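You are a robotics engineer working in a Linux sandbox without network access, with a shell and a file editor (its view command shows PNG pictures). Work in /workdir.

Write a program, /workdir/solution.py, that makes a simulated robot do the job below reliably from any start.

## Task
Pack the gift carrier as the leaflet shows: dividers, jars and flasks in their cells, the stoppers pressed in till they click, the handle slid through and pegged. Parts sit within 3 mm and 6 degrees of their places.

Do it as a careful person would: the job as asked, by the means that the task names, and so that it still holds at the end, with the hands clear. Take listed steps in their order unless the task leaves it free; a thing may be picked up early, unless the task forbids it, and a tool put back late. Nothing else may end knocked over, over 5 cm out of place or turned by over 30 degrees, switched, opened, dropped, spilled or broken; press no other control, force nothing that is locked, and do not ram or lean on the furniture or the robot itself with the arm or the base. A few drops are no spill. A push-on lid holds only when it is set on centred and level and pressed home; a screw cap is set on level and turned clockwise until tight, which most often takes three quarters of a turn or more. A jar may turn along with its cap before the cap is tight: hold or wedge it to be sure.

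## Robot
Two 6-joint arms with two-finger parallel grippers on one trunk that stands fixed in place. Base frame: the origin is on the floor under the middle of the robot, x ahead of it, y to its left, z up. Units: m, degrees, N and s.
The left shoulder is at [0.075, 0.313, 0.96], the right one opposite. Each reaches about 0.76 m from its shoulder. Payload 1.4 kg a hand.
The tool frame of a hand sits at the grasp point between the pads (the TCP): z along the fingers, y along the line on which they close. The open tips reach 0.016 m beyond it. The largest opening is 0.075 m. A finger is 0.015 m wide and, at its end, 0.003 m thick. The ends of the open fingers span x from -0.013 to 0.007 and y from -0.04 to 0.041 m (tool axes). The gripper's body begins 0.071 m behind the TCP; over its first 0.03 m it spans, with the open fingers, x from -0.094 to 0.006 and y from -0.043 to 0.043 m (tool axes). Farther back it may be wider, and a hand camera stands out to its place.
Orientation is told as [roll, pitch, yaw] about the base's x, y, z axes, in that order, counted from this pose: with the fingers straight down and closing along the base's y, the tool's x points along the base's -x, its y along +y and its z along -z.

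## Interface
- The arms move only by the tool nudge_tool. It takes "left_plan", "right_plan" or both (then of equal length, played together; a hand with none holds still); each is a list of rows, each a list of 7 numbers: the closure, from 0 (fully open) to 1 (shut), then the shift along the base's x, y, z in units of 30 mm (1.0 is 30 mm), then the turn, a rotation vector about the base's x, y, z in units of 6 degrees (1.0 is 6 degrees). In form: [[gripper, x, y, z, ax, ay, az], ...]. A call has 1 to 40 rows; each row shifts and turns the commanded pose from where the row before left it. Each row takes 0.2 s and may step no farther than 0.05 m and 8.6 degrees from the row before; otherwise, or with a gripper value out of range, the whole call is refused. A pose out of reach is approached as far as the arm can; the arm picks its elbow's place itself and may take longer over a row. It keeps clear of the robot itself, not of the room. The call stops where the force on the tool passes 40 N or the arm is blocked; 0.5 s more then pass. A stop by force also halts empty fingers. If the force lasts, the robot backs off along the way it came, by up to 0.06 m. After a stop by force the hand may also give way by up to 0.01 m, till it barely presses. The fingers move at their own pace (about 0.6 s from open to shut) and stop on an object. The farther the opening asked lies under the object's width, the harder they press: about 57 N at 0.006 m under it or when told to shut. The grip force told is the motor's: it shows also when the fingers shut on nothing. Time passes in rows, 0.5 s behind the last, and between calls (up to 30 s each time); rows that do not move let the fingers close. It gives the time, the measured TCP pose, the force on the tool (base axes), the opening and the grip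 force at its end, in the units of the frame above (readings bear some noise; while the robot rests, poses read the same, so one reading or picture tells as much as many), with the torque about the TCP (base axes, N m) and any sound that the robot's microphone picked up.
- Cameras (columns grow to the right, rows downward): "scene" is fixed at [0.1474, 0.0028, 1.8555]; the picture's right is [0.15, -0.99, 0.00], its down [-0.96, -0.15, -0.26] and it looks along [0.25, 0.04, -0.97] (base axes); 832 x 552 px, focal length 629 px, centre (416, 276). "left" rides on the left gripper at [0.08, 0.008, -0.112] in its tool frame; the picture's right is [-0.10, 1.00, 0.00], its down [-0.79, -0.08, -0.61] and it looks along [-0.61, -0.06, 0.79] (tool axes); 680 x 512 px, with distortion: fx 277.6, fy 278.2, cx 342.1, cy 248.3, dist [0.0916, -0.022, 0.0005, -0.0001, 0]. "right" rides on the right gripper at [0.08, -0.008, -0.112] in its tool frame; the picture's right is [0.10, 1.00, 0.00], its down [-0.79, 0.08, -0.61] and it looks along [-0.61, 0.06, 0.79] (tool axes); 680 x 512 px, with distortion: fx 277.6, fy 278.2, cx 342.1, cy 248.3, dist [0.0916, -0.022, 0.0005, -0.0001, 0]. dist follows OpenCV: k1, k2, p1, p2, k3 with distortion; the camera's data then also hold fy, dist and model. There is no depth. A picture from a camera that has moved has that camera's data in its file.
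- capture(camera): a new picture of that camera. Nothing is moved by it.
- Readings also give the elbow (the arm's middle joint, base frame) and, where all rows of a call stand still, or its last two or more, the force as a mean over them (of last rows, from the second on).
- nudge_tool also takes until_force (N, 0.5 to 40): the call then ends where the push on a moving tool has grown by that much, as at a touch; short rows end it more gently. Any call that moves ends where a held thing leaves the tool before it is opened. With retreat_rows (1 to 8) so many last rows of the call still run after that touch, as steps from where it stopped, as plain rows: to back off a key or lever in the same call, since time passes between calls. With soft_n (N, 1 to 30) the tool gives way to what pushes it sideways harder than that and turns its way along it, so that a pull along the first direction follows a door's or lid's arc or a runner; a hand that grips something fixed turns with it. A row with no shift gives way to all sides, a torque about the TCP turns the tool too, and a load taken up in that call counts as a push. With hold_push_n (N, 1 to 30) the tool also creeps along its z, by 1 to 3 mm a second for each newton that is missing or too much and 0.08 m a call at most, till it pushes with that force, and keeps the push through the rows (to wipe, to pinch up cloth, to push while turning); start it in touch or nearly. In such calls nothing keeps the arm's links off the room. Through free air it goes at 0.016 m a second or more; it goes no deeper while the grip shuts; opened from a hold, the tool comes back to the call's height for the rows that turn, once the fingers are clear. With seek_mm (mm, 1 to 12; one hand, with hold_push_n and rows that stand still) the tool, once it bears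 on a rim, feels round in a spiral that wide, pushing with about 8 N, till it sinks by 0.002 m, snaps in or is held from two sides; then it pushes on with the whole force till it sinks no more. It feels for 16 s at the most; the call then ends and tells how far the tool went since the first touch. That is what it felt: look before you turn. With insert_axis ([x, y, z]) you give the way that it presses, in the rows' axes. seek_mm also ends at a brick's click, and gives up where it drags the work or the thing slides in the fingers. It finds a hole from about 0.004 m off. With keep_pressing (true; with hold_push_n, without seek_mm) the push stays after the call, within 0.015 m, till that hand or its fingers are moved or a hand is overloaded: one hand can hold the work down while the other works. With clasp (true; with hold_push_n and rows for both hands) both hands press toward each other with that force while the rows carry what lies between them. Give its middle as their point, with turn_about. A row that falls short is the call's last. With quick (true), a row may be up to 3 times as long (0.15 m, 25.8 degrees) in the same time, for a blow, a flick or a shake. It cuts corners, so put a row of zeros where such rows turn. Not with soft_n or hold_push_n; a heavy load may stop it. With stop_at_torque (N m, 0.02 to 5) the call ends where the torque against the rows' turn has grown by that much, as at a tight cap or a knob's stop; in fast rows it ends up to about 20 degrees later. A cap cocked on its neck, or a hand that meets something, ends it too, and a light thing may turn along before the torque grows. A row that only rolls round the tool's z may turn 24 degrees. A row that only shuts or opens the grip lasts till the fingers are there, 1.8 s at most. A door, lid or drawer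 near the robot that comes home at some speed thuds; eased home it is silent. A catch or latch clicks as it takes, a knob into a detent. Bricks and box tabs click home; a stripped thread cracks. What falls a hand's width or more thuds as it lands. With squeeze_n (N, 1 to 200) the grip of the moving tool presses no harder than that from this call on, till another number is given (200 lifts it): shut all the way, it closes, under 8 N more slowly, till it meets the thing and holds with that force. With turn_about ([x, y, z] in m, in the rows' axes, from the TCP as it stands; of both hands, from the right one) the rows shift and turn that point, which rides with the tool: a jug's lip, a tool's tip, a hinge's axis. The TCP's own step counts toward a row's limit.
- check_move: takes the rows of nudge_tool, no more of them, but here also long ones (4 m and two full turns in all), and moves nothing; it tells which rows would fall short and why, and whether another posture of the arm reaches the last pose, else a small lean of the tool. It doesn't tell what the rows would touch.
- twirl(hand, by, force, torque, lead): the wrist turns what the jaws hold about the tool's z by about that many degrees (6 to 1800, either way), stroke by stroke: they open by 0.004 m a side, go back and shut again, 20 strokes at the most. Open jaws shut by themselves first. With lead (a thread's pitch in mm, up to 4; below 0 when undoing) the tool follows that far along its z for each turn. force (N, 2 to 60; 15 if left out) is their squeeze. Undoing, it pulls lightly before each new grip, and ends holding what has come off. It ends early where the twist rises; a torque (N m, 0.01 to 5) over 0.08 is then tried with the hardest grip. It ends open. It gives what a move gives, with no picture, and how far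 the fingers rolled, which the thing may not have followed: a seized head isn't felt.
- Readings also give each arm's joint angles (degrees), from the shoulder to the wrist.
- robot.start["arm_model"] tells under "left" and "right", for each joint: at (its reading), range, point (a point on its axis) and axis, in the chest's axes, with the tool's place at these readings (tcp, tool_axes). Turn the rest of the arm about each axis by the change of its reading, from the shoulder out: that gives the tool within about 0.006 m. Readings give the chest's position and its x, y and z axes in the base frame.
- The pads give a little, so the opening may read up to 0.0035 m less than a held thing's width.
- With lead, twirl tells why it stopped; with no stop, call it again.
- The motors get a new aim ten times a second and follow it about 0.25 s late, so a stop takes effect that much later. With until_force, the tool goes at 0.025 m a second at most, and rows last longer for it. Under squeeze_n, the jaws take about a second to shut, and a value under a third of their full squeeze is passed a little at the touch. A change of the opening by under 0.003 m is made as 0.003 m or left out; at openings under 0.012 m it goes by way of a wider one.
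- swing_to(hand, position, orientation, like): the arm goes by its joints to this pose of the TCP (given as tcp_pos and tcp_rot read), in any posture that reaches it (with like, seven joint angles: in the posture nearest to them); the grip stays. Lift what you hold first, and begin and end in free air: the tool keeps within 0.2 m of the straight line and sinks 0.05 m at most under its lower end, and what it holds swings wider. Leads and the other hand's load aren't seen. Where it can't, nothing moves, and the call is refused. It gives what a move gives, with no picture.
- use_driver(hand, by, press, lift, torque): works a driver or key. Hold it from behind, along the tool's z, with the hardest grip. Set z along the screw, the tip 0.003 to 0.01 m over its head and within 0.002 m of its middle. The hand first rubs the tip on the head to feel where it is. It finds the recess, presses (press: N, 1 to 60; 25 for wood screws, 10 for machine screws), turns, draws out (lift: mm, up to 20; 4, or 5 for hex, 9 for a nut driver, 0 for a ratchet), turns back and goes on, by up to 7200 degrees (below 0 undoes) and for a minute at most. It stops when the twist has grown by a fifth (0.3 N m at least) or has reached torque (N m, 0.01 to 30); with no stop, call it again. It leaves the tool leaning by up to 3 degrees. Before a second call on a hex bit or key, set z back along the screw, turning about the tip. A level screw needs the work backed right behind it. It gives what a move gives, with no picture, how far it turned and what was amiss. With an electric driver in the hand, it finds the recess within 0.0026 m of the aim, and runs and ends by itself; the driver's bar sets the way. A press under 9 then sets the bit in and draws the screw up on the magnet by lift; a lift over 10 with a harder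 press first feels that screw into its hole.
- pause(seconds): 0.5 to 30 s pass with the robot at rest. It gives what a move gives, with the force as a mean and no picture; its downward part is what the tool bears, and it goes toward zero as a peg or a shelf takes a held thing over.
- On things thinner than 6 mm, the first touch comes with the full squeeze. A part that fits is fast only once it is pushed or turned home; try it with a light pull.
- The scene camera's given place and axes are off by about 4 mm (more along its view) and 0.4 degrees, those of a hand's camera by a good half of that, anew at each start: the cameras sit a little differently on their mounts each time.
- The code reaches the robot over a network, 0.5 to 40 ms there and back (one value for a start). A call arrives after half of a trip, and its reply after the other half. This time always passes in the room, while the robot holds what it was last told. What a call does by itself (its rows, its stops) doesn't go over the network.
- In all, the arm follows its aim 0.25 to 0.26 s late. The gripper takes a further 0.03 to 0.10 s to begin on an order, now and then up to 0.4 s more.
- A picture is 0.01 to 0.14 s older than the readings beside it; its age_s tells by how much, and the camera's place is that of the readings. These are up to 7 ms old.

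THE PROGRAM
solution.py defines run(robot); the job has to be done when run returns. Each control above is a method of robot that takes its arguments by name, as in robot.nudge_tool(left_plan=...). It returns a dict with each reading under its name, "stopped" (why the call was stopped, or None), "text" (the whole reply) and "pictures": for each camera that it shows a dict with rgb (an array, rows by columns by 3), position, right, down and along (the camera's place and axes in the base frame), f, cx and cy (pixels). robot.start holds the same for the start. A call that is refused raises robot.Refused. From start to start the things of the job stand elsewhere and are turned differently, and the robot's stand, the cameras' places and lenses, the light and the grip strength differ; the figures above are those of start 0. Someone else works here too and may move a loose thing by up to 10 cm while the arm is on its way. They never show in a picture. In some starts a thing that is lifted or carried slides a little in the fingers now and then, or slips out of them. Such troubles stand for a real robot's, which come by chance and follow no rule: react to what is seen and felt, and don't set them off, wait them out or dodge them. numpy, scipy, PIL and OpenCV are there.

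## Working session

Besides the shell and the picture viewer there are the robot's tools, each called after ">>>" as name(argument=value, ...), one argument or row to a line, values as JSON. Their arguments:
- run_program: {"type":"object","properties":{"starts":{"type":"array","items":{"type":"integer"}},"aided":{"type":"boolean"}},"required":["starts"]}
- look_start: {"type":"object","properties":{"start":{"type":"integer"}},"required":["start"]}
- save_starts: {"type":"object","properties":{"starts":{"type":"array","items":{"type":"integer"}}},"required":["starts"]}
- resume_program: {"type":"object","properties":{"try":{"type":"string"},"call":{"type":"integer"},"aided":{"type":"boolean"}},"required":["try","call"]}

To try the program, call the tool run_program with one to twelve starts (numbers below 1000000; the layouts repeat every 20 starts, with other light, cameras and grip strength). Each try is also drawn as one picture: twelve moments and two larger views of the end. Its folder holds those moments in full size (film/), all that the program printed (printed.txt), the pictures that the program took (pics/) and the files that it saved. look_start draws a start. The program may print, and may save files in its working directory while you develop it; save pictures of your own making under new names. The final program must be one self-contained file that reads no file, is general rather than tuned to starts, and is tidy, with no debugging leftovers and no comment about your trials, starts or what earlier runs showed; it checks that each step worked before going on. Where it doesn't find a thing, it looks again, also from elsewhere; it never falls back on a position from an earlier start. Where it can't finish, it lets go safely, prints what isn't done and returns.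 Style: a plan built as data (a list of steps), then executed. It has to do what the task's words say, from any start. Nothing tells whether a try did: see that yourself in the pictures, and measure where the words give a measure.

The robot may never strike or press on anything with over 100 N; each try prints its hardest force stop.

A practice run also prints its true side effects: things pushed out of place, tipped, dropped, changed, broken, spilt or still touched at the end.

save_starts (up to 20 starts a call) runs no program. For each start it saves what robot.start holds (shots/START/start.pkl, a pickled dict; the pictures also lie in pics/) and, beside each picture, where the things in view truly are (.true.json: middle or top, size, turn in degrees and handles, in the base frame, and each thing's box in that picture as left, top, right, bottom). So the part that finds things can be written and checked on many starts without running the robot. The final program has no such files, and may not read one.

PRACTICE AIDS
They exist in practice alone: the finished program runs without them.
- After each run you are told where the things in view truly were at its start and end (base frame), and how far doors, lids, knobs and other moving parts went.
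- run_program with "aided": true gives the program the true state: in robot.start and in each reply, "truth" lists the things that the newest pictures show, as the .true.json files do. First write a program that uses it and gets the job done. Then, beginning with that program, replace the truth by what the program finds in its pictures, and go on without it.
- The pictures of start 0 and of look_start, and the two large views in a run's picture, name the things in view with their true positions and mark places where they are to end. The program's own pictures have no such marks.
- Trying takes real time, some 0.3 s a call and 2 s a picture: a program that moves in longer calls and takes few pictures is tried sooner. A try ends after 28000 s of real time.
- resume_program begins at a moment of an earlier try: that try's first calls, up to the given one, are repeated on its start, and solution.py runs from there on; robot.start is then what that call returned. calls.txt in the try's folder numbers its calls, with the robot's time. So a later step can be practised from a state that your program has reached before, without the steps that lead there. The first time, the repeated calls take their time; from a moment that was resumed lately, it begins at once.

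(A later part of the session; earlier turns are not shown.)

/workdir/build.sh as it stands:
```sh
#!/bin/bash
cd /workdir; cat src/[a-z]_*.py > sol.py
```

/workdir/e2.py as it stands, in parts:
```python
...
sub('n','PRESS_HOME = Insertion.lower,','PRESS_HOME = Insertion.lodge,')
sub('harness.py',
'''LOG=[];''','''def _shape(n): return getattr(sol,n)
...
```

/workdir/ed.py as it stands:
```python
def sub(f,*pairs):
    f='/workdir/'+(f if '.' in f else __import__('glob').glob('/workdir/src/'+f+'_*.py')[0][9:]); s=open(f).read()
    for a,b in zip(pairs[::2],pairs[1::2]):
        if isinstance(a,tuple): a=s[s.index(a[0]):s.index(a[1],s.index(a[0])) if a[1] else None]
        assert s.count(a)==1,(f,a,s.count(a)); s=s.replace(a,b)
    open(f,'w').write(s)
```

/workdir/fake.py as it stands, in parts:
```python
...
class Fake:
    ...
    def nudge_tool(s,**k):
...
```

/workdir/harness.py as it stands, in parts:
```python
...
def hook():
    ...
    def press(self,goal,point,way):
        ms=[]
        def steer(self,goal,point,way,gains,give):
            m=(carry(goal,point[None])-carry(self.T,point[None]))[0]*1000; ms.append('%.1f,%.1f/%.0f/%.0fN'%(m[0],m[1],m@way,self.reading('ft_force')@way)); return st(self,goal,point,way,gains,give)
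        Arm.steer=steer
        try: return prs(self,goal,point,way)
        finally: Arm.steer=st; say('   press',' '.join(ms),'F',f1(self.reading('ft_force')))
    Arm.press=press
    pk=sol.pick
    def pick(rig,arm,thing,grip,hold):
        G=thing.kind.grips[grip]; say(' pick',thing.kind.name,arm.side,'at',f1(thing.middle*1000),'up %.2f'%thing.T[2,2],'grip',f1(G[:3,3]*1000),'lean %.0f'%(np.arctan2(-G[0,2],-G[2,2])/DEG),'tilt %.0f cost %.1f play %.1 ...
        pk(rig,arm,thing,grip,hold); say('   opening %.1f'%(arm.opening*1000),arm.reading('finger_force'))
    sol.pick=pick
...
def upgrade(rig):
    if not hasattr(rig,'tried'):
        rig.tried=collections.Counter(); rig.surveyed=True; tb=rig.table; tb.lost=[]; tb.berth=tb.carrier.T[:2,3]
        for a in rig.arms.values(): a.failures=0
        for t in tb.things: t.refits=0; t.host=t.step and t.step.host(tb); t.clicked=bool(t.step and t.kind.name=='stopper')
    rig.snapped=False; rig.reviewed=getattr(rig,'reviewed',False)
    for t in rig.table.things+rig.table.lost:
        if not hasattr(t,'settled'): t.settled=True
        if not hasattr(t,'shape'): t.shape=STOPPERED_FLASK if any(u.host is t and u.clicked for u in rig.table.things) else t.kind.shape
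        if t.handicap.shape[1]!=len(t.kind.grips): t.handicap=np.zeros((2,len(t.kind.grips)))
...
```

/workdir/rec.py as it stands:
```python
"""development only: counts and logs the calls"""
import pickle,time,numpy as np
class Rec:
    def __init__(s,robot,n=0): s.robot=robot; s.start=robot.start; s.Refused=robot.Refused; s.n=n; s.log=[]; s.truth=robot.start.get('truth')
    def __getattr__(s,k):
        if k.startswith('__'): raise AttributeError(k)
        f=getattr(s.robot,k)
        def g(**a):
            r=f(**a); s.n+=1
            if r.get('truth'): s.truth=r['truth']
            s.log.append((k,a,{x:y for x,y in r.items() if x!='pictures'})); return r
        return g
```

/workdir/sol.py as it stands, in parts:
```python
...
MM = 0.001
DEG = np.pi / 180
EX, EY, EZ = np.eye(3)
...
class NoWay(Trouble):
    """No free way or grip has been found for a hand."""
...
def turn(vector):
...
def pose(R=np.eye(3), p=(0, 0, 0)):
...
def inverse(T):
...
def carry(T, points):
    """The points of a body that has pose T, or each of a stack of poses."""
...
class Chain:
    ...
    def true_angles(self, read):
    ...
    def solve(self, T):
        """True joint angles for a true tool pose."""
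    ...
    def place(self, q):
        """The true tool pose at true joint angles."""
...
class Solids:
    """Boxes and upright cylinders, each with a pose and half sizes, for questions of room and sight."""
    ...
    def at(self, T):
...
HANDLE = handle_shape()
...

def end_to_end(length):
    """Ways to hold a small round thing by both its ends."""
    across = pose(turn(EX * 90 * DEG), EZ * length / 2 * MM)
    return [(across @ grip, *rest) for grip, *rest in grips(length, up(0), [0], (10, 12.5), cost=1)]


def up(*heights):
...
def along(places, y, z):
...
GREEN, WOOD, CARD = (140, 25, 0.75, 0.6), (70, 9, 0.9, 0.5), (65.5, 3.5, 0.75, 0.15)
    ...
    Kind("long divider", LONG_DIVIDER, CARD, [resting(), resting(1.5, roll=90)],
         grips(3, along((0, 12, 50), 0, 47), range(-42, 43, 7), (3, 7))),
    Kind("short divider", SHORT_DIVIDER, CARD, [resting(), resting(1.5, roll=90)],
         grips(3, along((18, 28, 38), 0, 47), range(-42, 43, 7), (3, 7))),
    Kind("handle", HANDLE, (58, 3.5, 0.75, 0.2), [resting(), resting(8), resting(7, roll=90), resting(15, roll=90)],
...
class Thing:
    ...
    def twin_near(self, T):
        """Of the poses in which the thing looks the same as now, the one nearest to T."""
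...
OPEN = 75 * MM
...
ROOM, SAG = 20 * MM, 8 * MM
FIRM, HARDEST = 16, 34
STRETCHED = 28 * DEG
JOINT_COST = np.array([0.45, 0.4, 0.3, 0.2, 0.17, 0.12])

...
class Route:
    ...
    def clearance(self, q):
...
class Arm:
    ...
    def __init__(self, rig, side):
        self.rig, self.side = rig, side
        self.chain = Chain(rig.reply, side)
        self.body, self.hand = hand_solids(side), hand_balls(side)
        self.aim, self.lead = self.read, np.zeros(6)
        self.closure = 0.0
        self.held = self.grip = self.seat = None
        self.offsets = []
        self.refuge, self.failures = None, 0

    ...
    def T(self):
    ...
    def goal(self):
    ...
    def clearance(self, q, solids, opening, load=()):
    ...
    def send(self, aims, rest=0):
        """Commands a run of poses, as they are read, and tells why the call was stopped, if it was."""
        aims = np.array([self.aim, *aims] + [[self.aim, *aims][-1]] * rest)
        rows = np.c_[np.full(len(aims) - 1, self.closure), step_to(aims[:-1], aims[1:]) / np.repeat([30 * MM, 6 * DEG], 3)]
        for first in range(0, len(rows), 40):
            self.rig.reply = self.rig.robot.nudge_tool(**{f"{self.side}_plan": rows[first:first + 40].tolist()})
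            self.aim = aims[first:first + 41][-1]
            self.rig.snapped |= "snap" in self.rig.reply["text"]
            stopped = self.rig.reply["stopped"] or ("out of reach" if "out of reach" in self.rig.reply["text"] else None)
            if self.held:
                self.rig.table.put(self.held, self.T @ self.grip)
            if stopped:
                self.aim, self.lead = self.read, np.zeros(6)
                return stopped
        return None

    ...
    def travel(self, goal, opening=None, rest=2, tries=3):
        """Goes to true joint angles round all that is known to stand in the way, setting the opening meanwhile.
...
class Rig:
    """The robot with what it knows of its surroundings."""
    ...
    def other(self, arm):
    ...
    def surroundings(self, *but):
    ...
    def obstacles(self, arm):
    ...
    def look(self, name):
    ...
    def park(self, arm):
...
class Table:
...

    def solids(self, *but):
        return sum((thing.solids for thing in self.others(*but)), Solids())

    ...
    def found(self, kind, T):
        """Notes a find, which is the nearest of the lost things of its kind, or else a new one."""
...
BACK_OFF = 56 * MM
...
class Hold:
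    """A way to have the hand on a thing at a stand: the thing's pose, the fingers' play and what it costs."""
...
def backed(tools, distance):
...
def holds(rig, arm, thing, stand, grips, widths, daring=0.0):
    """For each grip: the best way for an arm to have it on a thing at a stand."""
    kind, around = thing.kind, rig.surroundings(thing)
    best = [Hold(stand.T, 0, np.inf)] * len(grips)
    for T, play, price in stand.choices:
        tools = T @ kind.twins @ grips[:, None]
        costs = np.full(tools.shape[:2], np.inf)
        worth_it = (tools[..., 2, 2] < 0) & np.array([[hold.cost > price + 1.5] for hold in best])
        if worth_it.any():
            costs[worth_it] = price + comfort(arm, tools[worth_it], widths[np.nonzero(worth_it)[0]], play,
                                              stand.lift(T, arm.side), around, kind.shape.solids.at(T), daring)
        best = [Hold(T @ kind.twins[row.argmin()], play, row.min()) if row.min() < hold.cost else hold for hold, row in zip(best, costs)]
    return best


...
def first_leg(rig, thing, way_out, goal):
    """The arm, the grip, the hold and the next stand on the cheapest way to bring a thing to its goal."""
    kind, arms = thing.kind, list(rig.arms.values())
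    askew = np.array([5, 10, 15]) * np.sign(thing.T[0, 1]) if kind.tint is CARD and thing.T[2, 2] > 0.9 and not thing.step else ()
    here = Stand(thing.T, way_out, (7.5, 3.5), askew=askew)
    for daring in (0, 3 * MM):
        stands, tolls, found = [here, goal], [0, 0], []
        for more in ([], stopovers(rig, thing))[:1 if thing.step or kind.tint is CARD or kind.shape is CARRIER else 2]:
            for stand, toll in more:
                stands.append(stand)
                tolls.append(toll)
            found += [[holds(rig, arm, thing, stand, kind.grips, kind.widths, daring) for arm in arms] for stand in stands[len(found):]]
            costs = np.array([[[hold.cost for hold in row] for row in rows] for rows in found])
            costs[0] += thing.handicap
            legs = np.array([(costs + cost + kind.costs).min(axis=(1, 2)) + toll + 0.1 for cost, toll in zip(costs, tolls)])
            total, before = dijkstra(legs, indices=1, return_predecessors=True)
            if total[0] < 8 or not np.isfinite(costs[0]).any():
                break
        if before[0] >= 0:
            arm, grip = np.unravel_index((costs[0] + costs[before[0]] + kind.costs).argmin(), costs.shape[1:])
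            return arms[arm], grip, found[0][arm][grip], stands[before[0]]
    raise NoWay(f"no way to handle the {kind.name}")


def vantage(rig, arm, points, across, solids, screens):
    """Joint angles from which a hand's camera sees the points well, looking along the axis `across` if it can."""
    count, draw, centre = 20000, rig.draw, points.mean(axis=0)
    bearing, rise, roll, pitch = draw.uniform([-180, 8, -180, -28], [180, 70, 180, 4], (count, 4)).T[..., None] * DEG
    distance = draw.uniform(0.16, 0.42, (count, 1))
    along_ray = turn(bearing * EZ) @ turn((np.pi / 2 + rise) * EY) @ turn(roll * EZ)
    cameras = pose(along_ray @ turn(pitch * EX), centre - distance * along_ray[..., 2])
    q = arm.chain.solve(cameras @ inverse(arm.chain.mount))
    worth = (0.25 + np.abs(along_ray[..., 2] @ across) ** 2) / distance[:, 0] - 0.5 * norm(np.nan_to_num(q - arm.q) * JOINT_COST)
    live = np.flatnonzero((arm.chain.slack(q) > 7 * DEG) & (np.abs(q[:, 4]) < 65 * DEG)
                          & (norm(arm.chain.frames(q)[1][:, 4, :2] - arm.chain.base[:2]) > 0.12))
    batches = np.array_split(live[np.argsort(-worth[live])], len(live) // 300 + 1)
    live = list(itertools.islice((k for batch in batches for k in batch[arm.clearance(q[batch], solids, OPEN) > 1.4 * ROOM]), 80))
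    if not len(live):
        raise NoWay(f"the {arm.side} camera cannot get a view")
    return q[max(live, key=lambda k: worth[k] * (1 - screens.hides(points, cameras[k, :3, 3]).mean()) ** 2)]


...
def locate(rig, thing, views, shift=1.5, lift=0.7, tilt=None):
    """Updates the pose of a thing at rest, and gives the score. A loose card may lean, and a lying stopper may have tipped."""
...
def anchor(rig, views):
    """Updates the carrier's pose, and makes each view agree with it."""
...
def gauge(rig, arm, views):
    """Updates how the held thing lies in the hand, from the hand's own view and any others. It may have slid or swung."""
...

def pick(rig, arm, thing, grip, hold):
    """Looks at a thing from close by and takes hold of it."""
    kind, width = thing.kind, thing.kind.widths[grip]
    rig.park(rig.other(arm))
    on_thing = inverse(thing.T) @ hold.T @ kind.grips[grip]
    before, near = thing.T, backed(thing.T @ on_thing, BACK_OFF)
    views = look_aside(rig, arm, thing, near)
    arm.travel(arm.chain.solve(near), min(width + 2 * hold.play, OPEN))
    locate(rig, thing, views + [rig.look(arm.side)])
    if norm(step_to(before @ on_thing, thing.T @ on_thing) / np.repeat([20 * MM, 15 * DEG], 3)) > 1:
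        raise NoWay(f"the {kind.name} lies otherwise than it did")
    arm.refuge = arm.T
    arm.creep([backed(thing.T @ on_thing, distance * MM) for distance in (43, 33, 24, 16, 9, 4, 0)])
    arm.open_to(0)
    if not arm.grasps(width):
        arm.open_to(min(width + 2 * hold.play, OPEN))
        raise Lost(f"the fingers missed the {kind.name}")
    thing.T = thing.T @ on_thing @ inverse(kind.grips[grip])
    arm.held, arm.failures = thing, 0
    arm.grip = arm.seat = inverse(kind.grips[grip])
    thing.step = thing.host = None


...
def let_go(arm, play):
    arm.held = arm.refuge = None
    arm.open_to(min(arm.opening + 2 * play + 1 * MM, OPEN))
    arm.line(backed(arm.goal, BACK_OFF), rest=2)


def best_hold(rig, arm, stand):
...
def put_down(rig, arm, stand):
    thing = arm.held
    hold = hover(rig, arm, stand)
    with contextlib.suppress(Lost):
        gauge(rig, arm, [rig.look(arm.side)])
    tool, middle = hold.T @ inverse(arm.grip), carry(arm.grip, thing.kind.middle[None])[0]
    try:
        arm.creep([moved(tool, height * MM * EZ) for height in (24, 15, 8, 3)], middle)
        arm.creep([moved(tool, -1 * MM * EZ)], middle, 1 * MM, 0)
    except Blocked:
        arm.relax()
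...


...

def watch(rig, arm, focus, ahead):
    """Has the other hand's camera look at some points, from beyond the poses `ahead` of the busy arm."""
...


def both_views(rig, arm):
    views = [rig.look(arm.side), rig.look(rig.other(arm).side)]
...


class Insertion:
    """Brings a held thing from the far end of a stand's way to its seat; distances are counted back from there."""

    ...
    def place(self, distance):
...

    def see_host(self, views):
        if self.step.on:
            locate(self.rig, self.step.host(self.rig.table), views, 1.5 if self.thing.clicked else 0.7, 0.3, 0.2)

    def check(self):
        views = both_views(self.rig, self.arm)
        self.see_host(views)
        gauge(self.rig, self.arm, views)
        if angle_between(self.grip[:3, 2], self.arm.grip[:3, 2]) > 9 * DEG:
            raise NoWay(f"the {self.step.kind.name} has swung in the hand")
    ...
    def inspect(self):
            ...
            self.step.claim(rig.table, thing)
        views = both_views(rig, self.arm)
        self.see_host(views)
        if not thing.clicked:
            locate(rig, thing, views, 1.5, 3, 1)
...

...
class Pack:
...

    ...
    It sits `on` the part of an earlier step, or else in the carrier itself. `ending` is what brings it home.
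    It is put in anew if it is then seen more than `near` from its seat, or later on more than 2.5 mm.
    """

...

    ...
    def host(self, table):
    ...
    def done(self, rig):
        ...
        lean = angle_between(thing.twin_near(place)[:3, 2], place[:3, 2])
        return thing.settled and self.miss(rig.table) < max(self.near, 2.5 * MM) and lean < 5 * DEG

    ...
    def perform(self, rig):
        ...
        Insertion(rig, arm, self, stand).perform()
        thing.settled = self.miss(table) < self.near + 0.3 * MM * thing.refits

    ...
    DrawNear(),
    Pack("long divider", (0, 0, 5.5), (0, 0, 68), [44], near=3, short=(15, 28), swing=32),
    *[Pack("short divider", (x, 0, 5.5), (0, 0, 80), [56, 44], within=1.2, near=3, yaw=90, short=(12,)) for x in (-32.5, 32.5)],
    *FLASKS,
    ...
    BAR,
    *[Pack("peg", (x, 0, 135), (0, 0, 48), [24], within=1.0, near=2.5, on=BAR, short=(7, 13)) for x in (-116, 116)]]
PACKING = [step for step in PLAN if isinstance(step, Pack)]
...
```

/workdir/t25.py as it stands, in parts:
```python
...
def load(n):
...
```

```bash
cd /workdir; cat > t49.py <<'E'
import harness,sys,re,glob
from dev import *
np.set_printoptions(precision=2,suppress=True,linewidth=200,floatmode='fixed')
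D=[]
for run in sorted(sum((glob.glob(g) for g in sys.argv[1:]),[])):
    try: L=pickle.load(open(run+'/log.pkl','rb'))
    except Exception: continue
    for line in open(run+'/dev.txt'):
        m=re.match(r' *(\d+) (NOT )?done (3|4|5|9|10|11) .*mine (\S+) (\S+) ',line)
        if not m: continue
        n=int(m[1]); rig=pickle.load(open(f'{run}/ck{n}.pkl','rb'))[0]; step=PACKING[int(m[3])]; ls=[l for l in L if l['n']<=n and l['held']]; a=rig.arms[ls[-1]['side']]; C=step.place(rig.table)
        if n-ls[-1]['n']>8: continue
        rows=[l for l in L if ls[-4]['n']<=l['n']<=ls[-1]['n']+1]
        if len(rows)!=5: continue
        X=[inverse(C)@a.chain.place(a.chain.true_angles(l['read']))@a.grip for l in rows]
        D.append(dict(k=int(m[3]),side=a.side,P=np.array([x[:3,3]*1000 for x in X]),tilt=np.array([x[:2,2]/DEG for x in X]),mine=np.array([float(m[4]),float(m[5])]),F=np.array([l['F'] for l in rows])@C[:3,:3],y=(inverse(C)@a.chain.place(a.chain.true_angles(rows[-2]['read'])))[:2,1]))
pickle.dump(D,open('v/D.pkl','wb')); print(len(D))
E
OMP_NUM_THREADS=1 python t49.py 'runs/028_*' 'runs/029_*'; cat > t50.py <<'E'
import pickle,numpy as np
np.set_printoptions(precision=2,suppress=True,linewidth=200,floatmode='fixed')
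D=[d for d in pickle.load(open('v/D.pkl','rb')) if np.abs(d['mine']).max()<5]
for name,sel in (('flask l',lambda d:d['k']<6 and d['side']=='left'),('jar l',lambda d:d['k']>6 and d['side']=='left'),('r',lambda d:d['side']=='right')):
    S=[d for d in D if sel(d)]; M=np.array([d['mine'] for d in S]); P=np.array([d['P'] for d in S]); T=np.array([d['tilt'] for d in S])
    print(name,len(S),'final mean',M.mean(0),'sd',M.std(0))
    for i in range(5): e=M-P[:,i,:2]; print('  row',i,'pos',P[:,i].mean(0),P[:,i].std(0),'final-pos',e.mean(0),e.std(0),'tilt',T[:,i].mean(0),T[:,i].std(0))
    s=P[:,4,:2]-P[:,3,:2]; e=M-P[:,3,:2]; print('  vs spring',[np.polyfit(s[:,j],e[:,j],1) for j in (0,1)],'vs z',[np.polyfit(P[:,3,2],e[:,j],1) for j in (0,1)],'vs tilt',[np.polyfit(T[:,3,j],e[:,j],1) for j in (0,1)])
E
python t50.py
```

```text
125
flask l 62 final mean [0.04 0.06] sd [1.09 0.97]
  row 0 pos [0.36 0.50 6.40] [1.36 1.67 2.01] final-pos [-0.32 -0.44] [1.47 1.88] tilt [-0.05 -0.07] [0.27 0.32]
  row 1 pos [0.04 0.08 3.49] [1.14 1.43 1.38] final-pos [ 0.00 -0.02] [1.34 1.73] tilt [0.00 0.02] [0.20 0.29]
  row 2 pos [-0.28 -0.38  0.57] [1.01 1.03 1.21] final-pos [0.33 0.44] [1.19 1.26] tilt [0.04 0.04] [0.15 0.20]
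  row 3 pos [-0.14 -0.22 -0.06] [0.93 0.85 0.61] final-pos [0.18 0.28] [1.00 1.00] tilt [0.01 0.01] [0.16 0.18]
  row 4 pos [1.15 1.81 0.47] [2.47 1.94 1.31] final-pos [-1.10 -1.75] [2.21 2.00] tilt [-0.22 -0.41] [0.51 0.38]
  vs spring [array([0.07, 0.09]), array([-0.01,  0.30])] vs z [array([-0.20,  0.17]), array([0.41, 0.31])] vs tilt [array([-0.83,  0.19]), array([0.71, 0.28])]
jar l 50 final mean [-0.50 -0.01] sd [1.03 0.91]
  row 0 pos [0.76 0.65 6.43] [1.24 1.43 1.47] final-pos [-1.26 -0.66] [1.43 1.48] tilt [-0.13 -0.06] [0.24 0.30]
  row 1 pos [0.22 0.16 3.63] [1.17 1.13 1.34] final-pos [-0.72 -0.17] [1.33 1.25] tilt [-0.06 -0.01] [0.21 0.23]
  row 2 pos [-0.21 -0.42  0.77] [1.08 1.08 1.12] final-pos [-0.29  0.41] [1.15 1.17] tilt [0.01 0.05] [0.21 0.19]
  row 3 pos [ 0.10 -0.17  0.09] [0.85 0.87 0.58] final-pos [-0.60  0.16] [1.06 0.96] tilt [-0.03 -0.01] [0.17 0.18]
  row 4 pos [1.75 2.09 0.38] [2.47 1.95 1.34] final-pos [-2.25 -2.11] [2.61 2.03] tilt [-0.30 -0.41] [0.44 0.40]
  vs spring [array([-0.01, -0.59]), array([ 0.12, -0.11])] vs z [array([-0.35, -0.57]), array([-0.56,  0.21])] vs tilt [array([ 1.69, -0.55]), array([1.71, 0.18])]
r 13 final mean [ 0.18 -0.19] sd [1.47 0.89]
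  row 0 pos [-0.05  0.10  6.98] [2.03 1.39 1.36] final-pos [ 0.23 -0.29] [2.44 1.55] tilt [0.13 0.06] [0.31 0.34]
  row 1 pos [-0.12 -0.27  4.01] [1.40 0.76 1.20] final-pos [0.31 0.08] [1.42 1.01] tilt [0.11 0.09] [0.16 0.23]
  row 2 pos [ 0.64 -0.74  0.72] [1.44 1.21 0.81] final-pos [-0.46  0.55] [1.22 1.48] tilt [-0.02  0.13] [0.16 0.14]
  row 3 pos [ 0.53 -0.40  0.09] [1.12 0.95 0.67] final-pos [-0.34  0.20] [1.23 1.22] tilt [-0.02  0.04] [0.13 0.18]
  row 4 pos [-0.52  0.46  0.44] [2.56 1.83 2.58] final-pos [ 0.70 -0.66] [2.44 1.99] tilt [ 0.20 -0.17] [0.48 0.52]
  vs spring [array([ 0.10, -0.23]), array([ 0.26, -0.02])] vs z [array([ 0.12, -0.35]), array([0.35, 0.17])] vs tilt [array([-5.98, -0.44]), array([-3.01,  0.31])]
```

```bash
cd /workdir; cat > t51.py <<'E'
import sys,pickle,harness
from sol import *
np.set_printoptions(precision=0,suppress=True,linewidth=200)
run,n=sys.argv[1],int(sys.argv[2]); L=[l for l in pickle.load(open(f'runs/{run}/log.pkl','rb')) if l['n']==n][-1]
rig=pickle.load(open(f'runs/{run}/tr{n}.pkl','rb'))[0]; a=rig.arms[L['side']]; S=rig.obstacles(a); load=carry(a.grip,a.held.kind.skin) if a.held else ()
for i,T in enumerate(L['aims']):
    q=a.chain.true_angles(T); X=a.chain.place(q)
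    if i%2==0: print(i+1,X[:3,3]*1000,X[:3,2]*100,q/DEG,'%.0f'%(a.clearance(q[None],S,a.opening,load)[0]*1000))
print('read',a.T[:3,3]*1000)
E
OMP_NUM_THREADS=1 python t51.py 029_start61 126; python - <<'E'
import cv2,glob
f=sorted(glob.glob('/workdir/runs/029_start61/pics/*scene.png'))[-1]; im=cv2.imread(f); print(f); cv2.imwrite('/workdir/v/x.jpg',cv2.resize(im[60:380,250:680],None,fx=2,fy=2,interpolation=cv2.INTER_CUBIC))
E
```

```text
1 [ 497. -305.  868.] [ 10.  24. -96.] [  1. -51.  66.  70.  14. -94.] 30
3 [ 499. -306.  886.] [ 13.  22. -97.] [  1. -53.  65.  71.  13. -92.] 30
5 [ 532. -285.  915.] [ 24.  17. -96.] [  5. -52.  58.  71.   9. -89.] 30
7 [ 562. -258.  951.] [ 35.  13. -93.] [  9. -51.  50.  70.   4. -86.] 30
9 [ 585. -227.  990.] [ 47.  10. -88.] [ 13. -50.  43.  69.   0. -83.] 30
11 [ 600. -195. 1030.] [ 58.   9. -81.] [ 18. -49.  36.  69.  -4. -80.] 30
13 [ 606. -175. 1055.] [ 64.   9. -76.] [ 20. -48.  31.  68.  -7. -79.] 30
15 [ 594. -161. 1041.] [ 62.  10. -78.] [ 22. -48.  32.  69.  -7. -71.] 30
17 [ 574. -138. 1019.] [ 57.  11. -81.] [ 24. -47.  34.  70.  -7. -59.] 30
19 [ 551. -114.  998.] [ 53.  11. -84.] [ 27. -47.  35.  71.  -7. -46.] 30
21 [527. -91. 979.] [ 48.  11. -87.] [ 30. -46.  37.  72.  -7. -34.] 30
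23 [501. -68. 961.] [ 44.  10. -89.] [ 32. -46.  38.  73.  -8. -21.] 30
25 [475. -46. 944.] [ 39.   9. -91.] [ 35. -45.  40.  74.  -8.  -8.] 30
27 [448. -24. 929.] [ 35.   8. -93.] [ 38. -45.  42.  75.  -8.   5.] 30
29 [422.  -4. 915.] [ 31.   6. -95.] [ 40. -44.  43.  76.  -8.  18.] 30
31 [396.  16. 902.] [ 27.   3. -96.] [ 43. -44.  45.  77.  -8.  31.] 30
33 [380.  26. 895.] [ 24.   2. -97.] [ 45. -44.  46.  78.  -8.  39.] 24
read [535. -95. 986.]
/workdir/runs/029_start61/pics/206_scene.png
```

View /workdir/v/x.jpg

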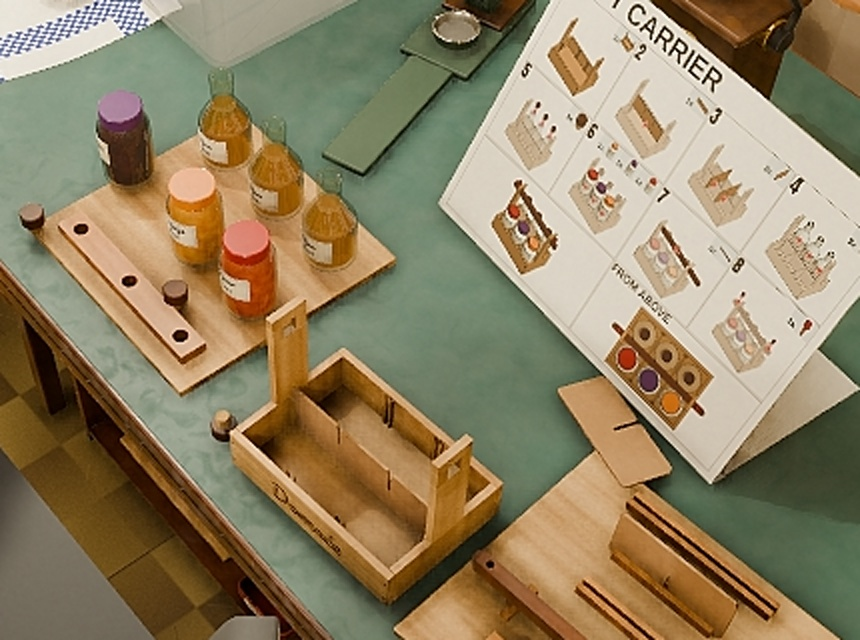

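```bash
cd /workdir; cat > e1.py <<'E'
from ed import sub
sub('m',('def both_views','class Insertion'),'',
'''    def see_host(self, views):
        if self.step.on:
            locate(self.rig, self.step.host(self.rig.table), views, 1.5 if self.thing.clicked else 0.7, 0.3, 0.2)

    def check(self):
        views = both_views(self.rig, self.arm)
        self.see_host(views)
        gauge(self.rig, self.arm, views)
''','''    def look(self):
        """Views from both hands, in which the carrier and the host are measured. A bar is also seen from above."""
        rig, arm = self.rig, self.arm
        views = [rig.look(name) for name in [arm.side, rig.other(arm).side] + ["scene"] * (self.thing.shape is HANDLE)]
        anchor(rig, views)
        if self.step.on:
            locate(rig, self.step.host(rig.table), views, 1.5 if self.thing.clicked else 0.7, 0.3, 0.2)
        return views

    def check(self):
        gauge(self.rig, self.arm, self.look())
''',
'''        views = both_views(rig, self.arm)
        self.see_host(views)
''','''        views = self.look()
''')
sub('n',"max(self.near, 2.5 * MM)","self.near + 0.5 * MM","self.near + 0.3 * MM * thing.refits","self.near + 0.15 * MM * thing.refits",
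"or later on more than 2.5 mm.","or later on half a millimetre more.",
"[44], near=3,","[44], near=2.4,","within=1.2, near=3,","within=1.2, near=2.4,","within=1.0, near=2.5,","within=1.0, near=2.0,")
sub('j','''    def solids(self, *but):
''','''    def riders(self, thing):
        """The solids of the small parts that ride on a thing."""
        return sum((each.solids for each in self.things if each.host is thing and each.step.on), Solids())

    def solids(self, *but):
''')
sub('k',"around, kind.shape.solids.at(T), daring)","around, own.at(T @ inverse(thing.twin_near(T))), daring)",
"    kind, around = thing.kind, rig.surroundings(thing)\n","    kind, around, own = thing.kind, rig.surroundings(thing), thing.solids + rig.table.riders(thing)\n")
E
python e1.py; ./build.sh; grep -n "both_views" sol.py; grep -n "thing.step = thing.host" sol.py
```

```text
1827:    thing.step = thing.host = None
```

>>> resume_program(
  try="029_start20",
  call=817,
  aided=true,
)

```text
start 20: the program ran to its end; ended at 1316 s after 171 calls; force stops 0; side effects: none; picture: runs/030_start20/film.png
truly, at the start (base frame, m): gift carrier middle [0.505, 0.102, 0.846], turned -93.0 degrees; long card divider middle [0.604, -0.207, 0.798], turned -86.0 degrees; carrier handle middle [0.461, -0.183, 0.787], turned -93.0 degrees; small ajvar jar middle [0.466, 0.275, 0.818], turned -90.0 degrees; brandy flask middle [0.566, 0.451, 0.827], turned -90.0 degrees; small plum butter jar middle [0.485, 0.453, 0.818], turned 119.0 degrees; brandy flask middle [0.566, 0.363, 0.827], turned -90.0 degrees; small apricot jar middle [0.484, 0.356, 0.818], turned -145.0 degrees; brandy flask middle [0.566, 0.275, 0.827], turned -90.0 degrees; short card divider middle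 [0.554, -0.21, 0.798], turned -86.0 degrees; handle peg middle [0.367, -0.162, 0.777], turned -9.0 degrees; short card divider middle [0.506, -0.213, 0.798], turned -86.0 degrees; handle peg middle [0.397, -0.326, 0.777], turned 11.0 degrees; flask stopper middle [0.417, 0.427, 0.783], turned 91.0 degrees; flask stopper middle [0.408, 0.307, 0.784], turned 47.0 degrees; flask stopper middle [0.358, 0.252, 0.784], turned 91.0 degrees
truly, at the end (base frame, m): gift carrier middle [0.412, 0.083, 0.846], turned -88.0 degrees; long card divider middle [0.412, 0.083, 0.794], turned -88.0 degrees; carrier handle middle [0.412, 0.084, 0.909], turned -89.0 degrees; small ajvar jar middle [0.379, 0.147, 0.814], turned 158.0 degrees; brandy flask middle [0.445, 0.083, 0.823], turned -140.0 degrees; small plum butter jar middle [0.381, 0.082, 0.814], turned 79.0 degrees; brandy flask middle [0.441, 0.148, 0.823], turned 147.0 degrees; small apricot jar middle [0.382, 0.017, 0.814], turned 151.0 degrees; brandy flask middle [0.447, 0.019, 0.823], turned 170.0 degrees; short card divider middle [0.413, 0.051, 0.794], turned -178.0 degrees; handle peg middle [0.409, 0.2, 0.914], turned -180.0 degrees; short card divider middle [0.411, 0.116, 0.794], turned -178.0 degrees; handle peg middle [0.415, -0.032, 0.914], turned -132.0 degrees; flask stopper middle [0.441, 0.148, 0.883], turned -46.0 degrees; flask stopper middle [0.445, 0.083, 0.883], turned 32.0 degrees; flask stopper middle [0.447, 0.019, 0.883], turned -10.0 degrees
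true 0.5 0.7 0.7 0.8 0.9 1.9 0.8 1.0 2.0 1.3 1.6 0.9 1.0 1.1 1.0
undone [] calls 988 real 230
```

>>> resume_program(
  try="029_start37",
  call=679,
  aided=true,
)

```text
start 37: the program ran to its end; ended at 1257 s after 251 calls; force stops 0; side effects: none; picture: runs/031_start37/film.png
truly, at the start (base frame, m): gift carrier middle [0.469, 0.138, 0.846], turned -95.0 degrees; long card divider middle [0.599, -0.143, 0.798], turned -87.0 degrees; carrier handle middle [0.45, -0.151, 0.787], turned -87.0 degrees; small ajvar jar middle [0.468, 0.332, 0.818], turned -90.0 degrees; brandy flask middle [0.598, 0.55, 0.827], turned 123.0 degrees; small plum butter jar middle [0.443, 0.625, 0.788], turned 4.0 degrees; brandy flask middle [0.564, 0.398, 0.827], turned 90.0 degrees; small apricot jar middle [0.468, 0.42, 0.818], turned -90.0 degrees; brandy flask middle [0.567, 0.314, 0.827], turned 12.0 degrees; short card divider middle [0.55, -0.146, 0.798], turned -87.0 degrees; handle peg middle [0.401, -0.279, 0.777], turned 21.0 degrees; short card divider middle [0.502, -0.148, 0.798], turned -87.0 degrees; handle peg middle [0.509, -0.251, 0.777], turned 148.0 degrees; flask stopper middle [0.34, 0.501, 0.773], turned -37.0 degrees; flask stopper middle [0.523, 0.482, 0.783], turned -166.0 degrees; flask stopper middle [0.338, 0.353, 0.774], turned 8.0 degrees
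truly, at the end (base frame, m): gift carrier middle [0.409, 0.128, 0.846], turned -90.0 degrees; long card divider middle [0.41, 0.128, 0.794], turned -90.0 degrees; carrier handle middle [0.409, 0.128, 0.909], turned -90.0 degrees; small ajvar jar middle [0.378, 0.193, 0.814], turned 143.0 degrees; brandy flask middle [0.443, 0.195, 0.823], turned 153.0 degrees; small plum butter jar middle [0.379, 0.129, 0.814], turned -81.0 degrees; brandy flask middle [0.442, 0.064, 0.823], turned -24.0 degrees; small apricot jar middle [0.378, 0.063, 0.814], turned -156.0 degrees; brandy flask middle [0.44, 0.128, 0.823], turned -6.0 degrees; short card divider middle [0.41, 0.096, 0.794], turned -180.0 degrees; handle peg middle [0.411, 0.245, 0.914], turned 153.0 degrees; short card divider middle [0.41, 0.161, 0.794], turned 0.0 degrees; handle peg middle [0.408, 0.013, 0.914], turned 140.0 degrees; flask stopper middle [0.44, 0.128, 0.883], turned -92.0 degrees; flask stopper middle [0.443, 0.195, 0.883], turned 139.0 degrees; flask stopper middle [0.442, 0.064, 0.883], turned -105.0 degrees
3@679 refit mine 2.1 0.7 -0.6 | true 0.9 0.5 -0.0 tilt 0
12@781 refit mine -2.1 0.2 -0.9 | true -3.0 1.0 -1.0 tilt 0
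13@837 the right hand is held up creep<advance<lower
12@861 refit mine -2.5 -1.1 -0.6 | true -2.0 0.0 -1.0 tilt 0
true 1.1 1.1 1.3 1.4 1.5 2.5 1.3 1.5 2.5 1.4 2.7 1.8 0.2 1.9 1.2
undone [] calls 930 real 326
```

```bash
cd /workdir; for r in 030_start20 031_start37; do sed -n '/STEP 12/,/done 12/p' runs/$r/dev.txt | grep -v "fit carrier" | cut -c1-220; done
```

```text
 817 STEP 12 the handle at 0 mm fro
 817  pick handle right at 460.4 -184.3 786.7 up 1.00 grip -123.7 0.0 14.6 lean -49 tilt 49 cost 4.9 play 7.5
 821    fit handle rr 0.66 n299 d 2.1 0.1 0.4 0.2 0.0 0.2 err -2.0 1.4 -0.7 tilt 0/0
 828    creep r 2.1/1 1.3/1 1.2/1 1.9/-1 1.5/0 0.5/0 0.9/1 lead 0.5 3.5 1.2 F 0.5 -5.4 5.9
 829    opening 13.3 57.2
 836    fit handle rls 0.85 n445 d 1.4 4.9 -1.3 -0.4 -0.5 -0.6 err 0.2 -1.1 0.4 tilt 1/0
 840    creep r 5.3/3 4.8/-1 2.7/2 2.5/3 lead 2.0 2.3 4.1 F 5.1 -2.7 -0.2
 844    fit handle rls 0.85 n442 d -0.2 0.9 0.1 -0.0 -0.3 0.2 err 0.9 -1.2 0.3 tilt 1/0
 848    creep r 0.4/-1 0.4/0 0.6/1 2.1/1 lead 1.1 2.9 4.8 F 3.3 -2.1 -0.5
 852    fit handle rls 0.84 n447 d -0.1 -0.2 0.1 0.0 -0.1 0.1 err 0.3 -0.5 0.3 tilt 0/1
 874    creep r 1.9/-0 1.3/-0 2.3/0 1.1/0 0.3g-0 0.7g-0 0.6g-0 0.2g0 0.7g1 0.0g0 1.1g1 0.8g1 1.4g-0 2.0g-2 1.4g1 0.9g-0 1.1g-2 1.2g1 0.8g-0 1.1g-0 1.0g-1 0.9g1 lead -2.0 3.2 3.7 F 1.8 -1.4 -0.3
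 878    fit handle rls 0.77 n364 d -0.4 -1.3 -0.2 0.1 0.1 -0.1 err 0.2 -0.1 -0.0 tilt 0/1
 890    creep r 0.2g2 0.3g1 0.3g0 0.2g0 0.6g-0 0.5g0 0.4g-0 0.2g0 0.2g0 0.4g-1 0.7g0 0.6g-0 lead -1.9 4.6 3.3 F -3.5 -2.5 -0.4
 893    fit handle rls 0.78 n341 d 0.0 -0.1 -0.0 0.0 0.1 0.0 err -0.2 -0.0 -0.0 tilt 0/1
 898    fit handle rls 0.75 n454 d 2.3 -1.2 -1.0 0.1 -0.5 -0.1 err 0.3 -0.6 0.1 tilt 0/0
 899 done 12 t 1191 real 113 mine -0.5 0.3 -0.9 | true -1.0 0.0 -1.0 tilt 0
 714 STEP 12 the handle at 0 mm fro
 714  pick handle right at 462.4 -150.7 786.7 up 1.00 grip -123.0 0.0 15.3 lean -42 tilt 42 cost 1.5 play 7.5
 719    fit handle rr 0.70 n412 d 4.2 0.1 0.6 0.1 0.0 -0.5 err -0.8 -1.3 -0.2 tilt 0/0
 726    creep r 1.1/2 0.8/2 0.7/1 1.3/-0 0.2/1 1.1/-0 0.8/-0 lead 0.0 3.0 -1.0 F 0.5 -0.4 1.2
 727    opening 13.5 53.3
 734    fit handle rls 0.82 n389 d -1.2 2.2 0.2 -0.3 -0.4 0.5 err -0.3 -0.6 0.1 tilt 1/1
 756    creep r 5.2/2 3.4/3 3.2/3 1.2/1 1.1g1 1.6g0 0.2g2 0.4g-1 0.4g-0 0.7g-0 0.5g0 0.9g-1 1.0g0 0.8g1 0.9g1 0.6g-0 1.0g-1 0.7g0 1.0g1 1.0g-0 1.2g-1 1.1g0 lead 3.1 3.9 1.5 F -5.3 -2.5 -1.8
 760    fit handle rls 0.72 n288 d -0.1 1.6 -0.2 -0.0 -0.5 -0.3 err -0.3 -0.9 0.5 tilt 0/1
 772    creep r 0.7g-0 0.3g0 0.6g0 0.8g-0 0.5g-2 0.5g-0 0.3g0 0.2g1 0.8g1 0.4g0 0.4g0 0.2g-1 lead 3.3 3.6 1.5 F -1.9 -2.0 -1.2
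 775    fit handle rls 0.71 n310 d 0.3 -0.1 -0.1 -0.1 -0.3 0.1 err -0.6 -1.3 0.1 tilt 0/1
 780    fit handle rls 0.74 n434 d 1.9 0.6 -0.9 0.0 -0.4 0.1 err -0.8 -1.0 0.1 tilt 0/0
 781 NOT done 12 t 1071 real 154 mine -2.1 0.2 -0.9 | true -3.0 1.0 -1.0 tilt 0
 781 STEP 12 the handle at 0 mm fro
 781  pick handle right at 422.5 130.7 909.9 up 1.00 grip -43.6 0.0 16.2 lean -30 tilt 30 cost 0.4 play 7.5
 785    fit handle rr 0.73 n396 d -0.5 0.6 -2.0 -0.0 0.1 -0.1 err -1.2 -0.3 -1.9 tilt 0/0
 792    creep r 1.9/3 0.8/1 1.0/-0 0.2/-0 1.4/1 0.9/1 0.4/-0 lead 0.3 2.2 -1.9 F -0.7 -1.1 2.1
 793    opening 13.0 52.8
 800    fit handle rls 0.73 n291 d -0.2 0.0 1.9 -0.2 -0.3 0.1 err -0.8 -0.5 0.1 tilt 0/0
 801    creep r 1.4g1 lead -0.1 -0.7 -0.1 F -2.9 -1.1 -2.4
 804    fit handle rls 0.72 n285 d 0.0 -0.1 0.0 -0.0 0.0 -0.0 err -0.9 -0.7 0.1 tilt 0/0
 810    fit handle rls 0.75 n440 d 0.5 0.4 -0.7 -0.0 0.5 -0.2 err -0.7 -0.9 0.2 tilt 1/0
 811 done 12 t 1100 real 183 mine -0.2 0.2 -0.8 | true -1.0 1.0 -1.0 tilt 0
 861 STEP 12 the handle at 0 mm fro
 861  pick handle right at 422.4 131.0 909.4 up 1.00 grip -43.6 0.0 16.2 lean -30 tilt 30 cost 0.5 play 7.5
 865    fit handle rr 0.71 n397 d -0.5 -1.6 0.6 -0.1 0.0 -0.3 err -1.6 -1.1 1.0 tilt 0/0
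 872    creep r 2.6/3 0.1/1 0.6/1 0.4/1 0.3/0 0.7/-0 0.9/-1 lead 0.4 2.7 -1.4 F -5.2 -6.9 -0.7
 873    opening 13.0 53.1
 880    fit handle rls 0.73 n271 d -0.3 1.4 0.4 0.0 -0.2 0.2 err -0.6 -0.3 0.1 tilt 0/0
 881    creep r 1.0g1 lead -0.1 -0.3 0.2 F 5.4 3.2 1.4
 884    fit handle rls 0.75 n270 d 0.1 0.1 -0.1 -0.0 -0.2 -0.0 err -1.0 -0.5 -0.0 tilt 0/0
 890    fit handle rls 0.77 n416 d 0.2 0.1 -0.8 -0.0 0.5 -0.2 err -0.7 0.0 0.1 tilt 1/0
 891 done 12 t 1207 real 280 mine 0.0 0.2 -0.9 | true 0.0 1.0 -1.0 tilt 0
```

```bash
cd /workdir; cat > e1.py <<'E'
from ed import sub
sub('e',('def end_to_end','def up('),'''def end_to_end(length, offsets=(0,), depths=(10, 12.5)):
    """Ways to hold a low thing by its top and its underside, at some offsets along its x."""
    across = pose(turn(EX * 90 * DEG), EZ * length / 2 * MM)
    return [(across @ grip, *rest) for grip, *rest in grips(length, along(offsets, 0, 0), [0], depths, cost=1)]


''',
"grips(3, along((0, 12, 50), 0, 47), range(-42, 43, 7), (3, 7))),","grips(3, along((0, 12, 50), 0, 47), range(-42, 43, 7), (3, 7)) + end_to_end(56, (15, 48), (15.5,))),",
"grips(3, along((18, 28, 38), 0, 47), range(-42, 43, 7), (3, 7))),","grips(3, along((18, 28, 38), 0, 47), range(-42, 43, 7), (3, 7)) + end_to_end(56, (25, 45), (15.5,))),")
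sub('h',"        self.closure = 0.0\n","        self.closure, self.squeeze, self.last_squeeze = 0.0, FULL_SQUEEZE, FULL_SQUEEZE\n",
"FIRM, HARDEST = 16, 34\n","FIRM, HARDEST = 16, 34\nLIGHT_SQUEEZE, FULL_SQUEEZE = 6, 200\n",
'''            self.rig.reply = self.rig.robot.nudge_tool(**{f"{self.side}_plan": rows[first:first + 40].tolist()})
            self.aim = aims[first:first + 41][-1]
''','''            options = {} if self.squeeze == self.last_squeeze else {"squeeze_n": self.squeeze}
            self.rig.reply = self.rig.robot.nudge_tool(**{f"{self.side}_plan": rows[first:first + 40].tolist()}, **options)
            self.aim, self.last_squeeze = aims[first:first + 41][-1], self.squeeze
''')
sub('k','''            return arms[arm], grip, found[0][arm][grip], stands[before[0]]
''','''            return arms[arm], grip, found[0][arm][grip], stands[before[0]]
    passed_on = costs[0] + costs[1, ::-1].min(axis=1, keepdims=True)
    if kind.tint is CARD and np.isfinite(passed_on.min()):
        arm, grip = np.unravel_index(passed_on.argmin(), passed_on.shape)
        return arms[arm], grip, found[0][arm][grip], goal
''',
'''def vantage(''','''def meeting(rig, giver, goal):
    """Where the other hand can take a card over, in a grip that will do at its goal: the giver's angles, the grip and a twin."""
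    thing, taker, draw, count = giver.held, rig.other(giver), rig.draw, 40000
    kind, around = thing.kind, rig.surroundings(thing)
    costs = np.array([hold.cost for hold in holds(rig, taker, thing, goal, kind.grips, kind.widths)])
    poses = pose(turn(draw.normal(0, 2, (count, 3))), draw.uniform([0.3, -0.2, 0.92], [0.55, 0.2, 1.12], (count, 3)))
    grips, twins = draw.choice(np.argsort(costs)[:20], count), kind.twins[draw.integers(2, size=count)]
    tools = {giver: poses @ inverse(giver.grip), taker: poses @ twins @ kind.grips[grips]}
    q = {arm: arm.chain.solve(np.stack([tool, backed(tool, BACK_OFF)], 1)) for arm, tool in tools.items()}
    slack = np.min([arm.chain.slack(q[arm]) for arm in q], axis=(0, 2))
    for k in np.argsort(costs[grips] - np.minimum(slack, 25 * DEG) / (5 * DEG))[:400]:
        if slack[k] > 6 * DEG and np.isfinite(costs[grips[k]]) and all(
                arm.clearance(q[arm][k], around + rig.other(arm).solids(q[rig.other(arm)][k, 0]), OPEN).min() > ROOM for arm in q):
            return q[giver][k, 0], grips[k], twins[k]
    raise NoWay(f"the {kind.name} cannot be handed over")


def vantage(''')
sub('m','''    rig.park(rig.other(arm))
    on_thing =''','''    edgewise = kind.tint is CARD and width > 10 * MM
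    on_thing =''',
'''    """Looks at a thing from close by and takes hold of it."""''','''    """Looks at a thing from close by and takes hold of it; a card's edges are felt for on the ground and held lightly."""''',
"    locate(rig, thing, views + [rig.look(arm.side)])\n","    locate(rig, thing, views + [rig.look(arm.side)], lift=3 if rig.holder else 0.7)\n",
"for distance in (43, 33, 24, 16, 9, 4, 0)])\n","for distance in [43, 33, 24, 16, 9, 4, 0] + [-3] * int(edgewise)])\n    arm.squeeze = LIGHT_SQUEEZE if edgewise else FULL_SQUEEZE\n",
'''    try:
        pick(rig, arm, thing, grip, hold)''','''    rig.park(rig.other(arm))
    try:
        pick(rig, arm, thing, grip, hold)''',
'''def watch(rig, arm, focus''','''def hand_over(rig, giver, goal):
    """Passes a card on to the other hand, for the one that holds it cannot bring it to its goal."""
    thing, taker = giver.held, rig.other(giver)
    q, grip, twin = meeting(rig, giver, goal)
    giver.travel(q)
    pick(rig, taker, thing, grip, Hold(thing.T @ twin, 9 * MM, 0))
    let_go(giver, 9 * MM)
    rig.park(giver)
    return taker


def watch(rig, arm, focus''',
"    arm.held = arm.refuge = None\n","    arm.held, arm.refuge, arm.squeeze = None, None, FULL_SQUEEZE\n")
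sub('n','''        thing = arm.held
        Insertion''','''        if self.kind.tint is CARD and not np.isfinite(best_hold(rig, arm, stand).cost):
            arm = hand_over(rig, arm, stand)
        thing = arm.held
        Insertion''')
sub('harness.py',"    rig.snapped=False; ","    for a in rig.arms.values(): a.squeeze=getattr(a,'squeeze',200); a.last_squeeze=getattr(a,'last_squeeze',200)\n    if json.load(open('/workdir/cfg.json')).get('fresh'): rig.tried=collections.Counter()\n    rig.snapped=False; ")
E
python e1.py; ./build.sh; echo '{"troubles":3,"until":3,"fresh":1}' > cfg.json; OMP_NUM_THREADS=1 python t46.py short 029_start61/ck177; python - <<'E'
import harness,pickle
rig=pickle.load(open('/workdir/runs/029_start61/ck177.pkl','rb'))[0]
for t in rig.table.things:
    if 'short' in t.kind.name: print(t.middle,t.T[2,:3])
E
```

```text
[ 0.55 -0.26  0.8 ] [-0.   -0.12  0.99]
[0.48 0.04 0.78] [0.   0.02 1.  ]
```

```bash
cd /workdir; cat reb.py | head -30; cat rec.py; awk '$1>=128 && $1<=177' runs/029_start61/dev.txt | cut -c1-130 | grep -E "short|done"; ls runs/029_start61 | head -30
```

```text
"""rebuilds the views of a run's first tour"""
import harness,pickle,json,glob,os
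from dev import *
def rebuild(run):
    ck=min(glob.glob(run+'/ck*.pkl'),key=lambda p:int(os.path.basename(p)[2:-4])); rig=pickle.load(open(ck,'rb'))[0]
    files=[f for f in sorted(glob.glob(run+'/pics/*.png')) if '/000_' not in f]; V=[]
    for f in files:
        name=f.split('_')[-1][:-4]; pic=json.load(open(f[:-4]+'.json')); pic['rgb']=cv2.imread(f)[...,::-1]
        hands={s:(a.chain.as_read(rig.station(a)),OPEN) for s,a in rig.arms.items()}; v=View(name,pic,hands)
        if name=='scene': v.T=rig.overhead
        else:
            a=rig.arms[name]; read=stepped(v.T@inverse(a.chain.given_mount),np.median(a.offsets,axis=0)); k=sum(u.name==name for u in V)+1
            hands[name]=read,(OPEN if k%2==0 else 0.); v.T=a.chain.camera(read)
        rig.mask(v); V.append(v)
        if name=='scene': break
    return rig,V
"""development only: counts and logs the calls"""
import pickle,time,numpy as np
class Rec:
    def __init__(s,robot,n=0): s.robot=robot; s.start=robot.start; s.Refused=robot.Refused; s.n=n; s.log=[]; s.truth=robot.start.get('truth')
    def __getattr__(s,k):
        if k.startswith('__'): raise AttributeError(k)
        f=getattr(s.robot,k)
        def g(**a):
            r=f(**a); s.n+=1
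            if r.get('truth'): s.truth=r['truth']
            s.log.append((k,a,{x:y for x,y in r.items() if x!='pictures'})); return r
        return g
 128 NOT done 1 t 238 real 257 
 177    fit short divider rlrsrrlr 0.71 n926 d 5.1 0.4 0.8 -0.9 8.6 0.1 err 0.8 -1.3 0.8 tilt 7/7
 177 done -2 t 333 real 345 
 177 STEP 1 the short divider at -
 177 TROUBLE NoWay no way to handle the short divider first_leg<take<fetch
 177 NOT done 1 t 333 real 345 
 177 STEP 1 the short divider at -
 177 TROUBLE NoWay no way to handle the short divider first_leg<take<fetch
 177 NOT done 1 t 333 real 346 
 177 STEP 1 the short divider at -
 177 TROUBLE NoWay no way to handle the short divider first_leg<take<fetch
 177 NOT done 1 t 333 real 346 
 177 STEP 1 the short divider at -
 177 TROUBLE NoWay no way to handle the short divider first_leg<take<fetch
 177 NOT done 1 t 333 real 346 
 177 STEP 1 the short divider at -
 177 TROUBLE NoWay no way to handle the short divider first_leg<take<fetch
 177 NOT done 1 t 333 real 347 
calls.txt
ck111.pkl
ck128.pkl
ck177.pkl
ck50.pkl
ck67.pkl
dev.txt
film
film.png
log.pkl
ov_0_67.jpg
ov_1_111.jpg
pics
printed.txt
solution.py
tr126.pkl
tr177.pkl
```

```bash
cd /workdir; cat > e1.py <<'E'
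from ed import sub
sub('harness.py',"    pk=sol.pick\n","""    tr=Rig.tour
    def tour(rig):
        V=tr(rig)
        if rig.table:
            rb,rp=rig.robot,rig.reply; rig.robot=None; rig.reply={a:b for a,b in rp.items() if a!='pictures'}; pickle.dump((rig,V),open('tour%d.pkl'%rb.n,'wb')); rig.robot=rb; rig.reply=rp
        return V
    Rig.tour=tour
    pk=sol.pick
""")
E
python e1.py; echo '{"troubles":3,"until":0}' > cfg.json; df -h /workdir | tail -1; du -sh runs
```

```text
/dev/vda        252G  7.2G   74G   9% /
5.2G	runs
```

>>> resume_program(
  try="029_start61",
  call=128,
  aided=true,
)

```text
start 61: the program ran to its end; ended at 333 s after 49 calls; force stops 0; side effects: none; picture: runs/032_start61/film.png
truly, at the start (base frame, m): gift carrier middle [0.493, 0.04, 0.846], turned -101.0 degrees; long card divider middle [0.601, -0.252, 0.798], turned -85.0 degrees; carrier handle middle [0.452, -0.265, 0.787], turned -85.0 degrees; small ajvar jar middle [0.468, 0.232, 0.818], turned -90.0 degrees; brandy flask middle [0.568, 0.408, 0.827], turned -90.0 degrees; small plum butter jar middle [0.473, 0.453, 0.818], turned -126.0 degrees; brandy flask middle [0.568, 0.32, 0.827], turned -90.0 degrees; small apricot jar middle [0.468, 0.32, 0.818], turned -90.0 degrees; brandy flask middle [0.568, 0.232, 0.827], turned -90.0 degrees; short card divider middle [0.552, -0.256, 0.798], turned -85.0 degrees; handle peg middle [0.389, -0.235, 0.792], turned -85.0 degrees; short card divider middle [0.504, -0.26, 0.798], turned -85.0 degrees; handle peg middle [0.425, -0.321, 0.777], turned 19.0 degrees; flask stopper middle [0.351, 0.448, 0.783], turned 162.0 degrees; flask stopper middle [0.407, 0.274, 0.784], turned -5.0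 degrees; flask stopper middle [0.358, 0.128, 0.773], turned -71.0 degrees
truly, at the end (base frame, m): gift carrier middle [0.423, -0.002, 0.846], turned -85.0 degrees; long card divider middle [0.423, -0.002, 0.794], turned -85.0 degrees; carrier handle middle [0.454, -0.265, 0.787], turned -85.0 degrees; small ajvar jar middle [0.468, 0.232, 0.818], turned -90.0 degrees; brandy flask middle [0.568, 0.408, 0.827], turned -90.0 degrees; small plum butter jar middle [0.473, 0.453, 0.818], turned -126.0 degrees; brandy flask middle [0.568, 0.32, 0.827], turned -90.0 degrees; small apricot jar middle [0.468, 0.32, 0.818], turned -90.0 degrees; brandy flask middle [0.568, 0.232, 0.827], turned -90.0 degrees; short card divider middle [0.557, -0.255, 0.798], turned -85.0 degrees; handle peg middle [0.393, -0.236, 0.792], turned -84.0 degrees; short card divider middle [0.643, -0.104, 0.768], turned -105.0 degrees; handle peg middle [0.424, -0.323, 0.777], turned 19.0 degrees; flask stopper middle [0.351, 0.448, 0.783], turned 162.0 degrees; flask stopper middle [0.407, 0.274, 0.784], turned -5.0 degrees; flask stopper middle [0.358, 0.128, 0.773], turned -71.0 degrees

undone [1, 2, 3, 4, 5, 6, 7, 8, 9, 10, 11, 12, 13, 14] calls 177 real 88
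```

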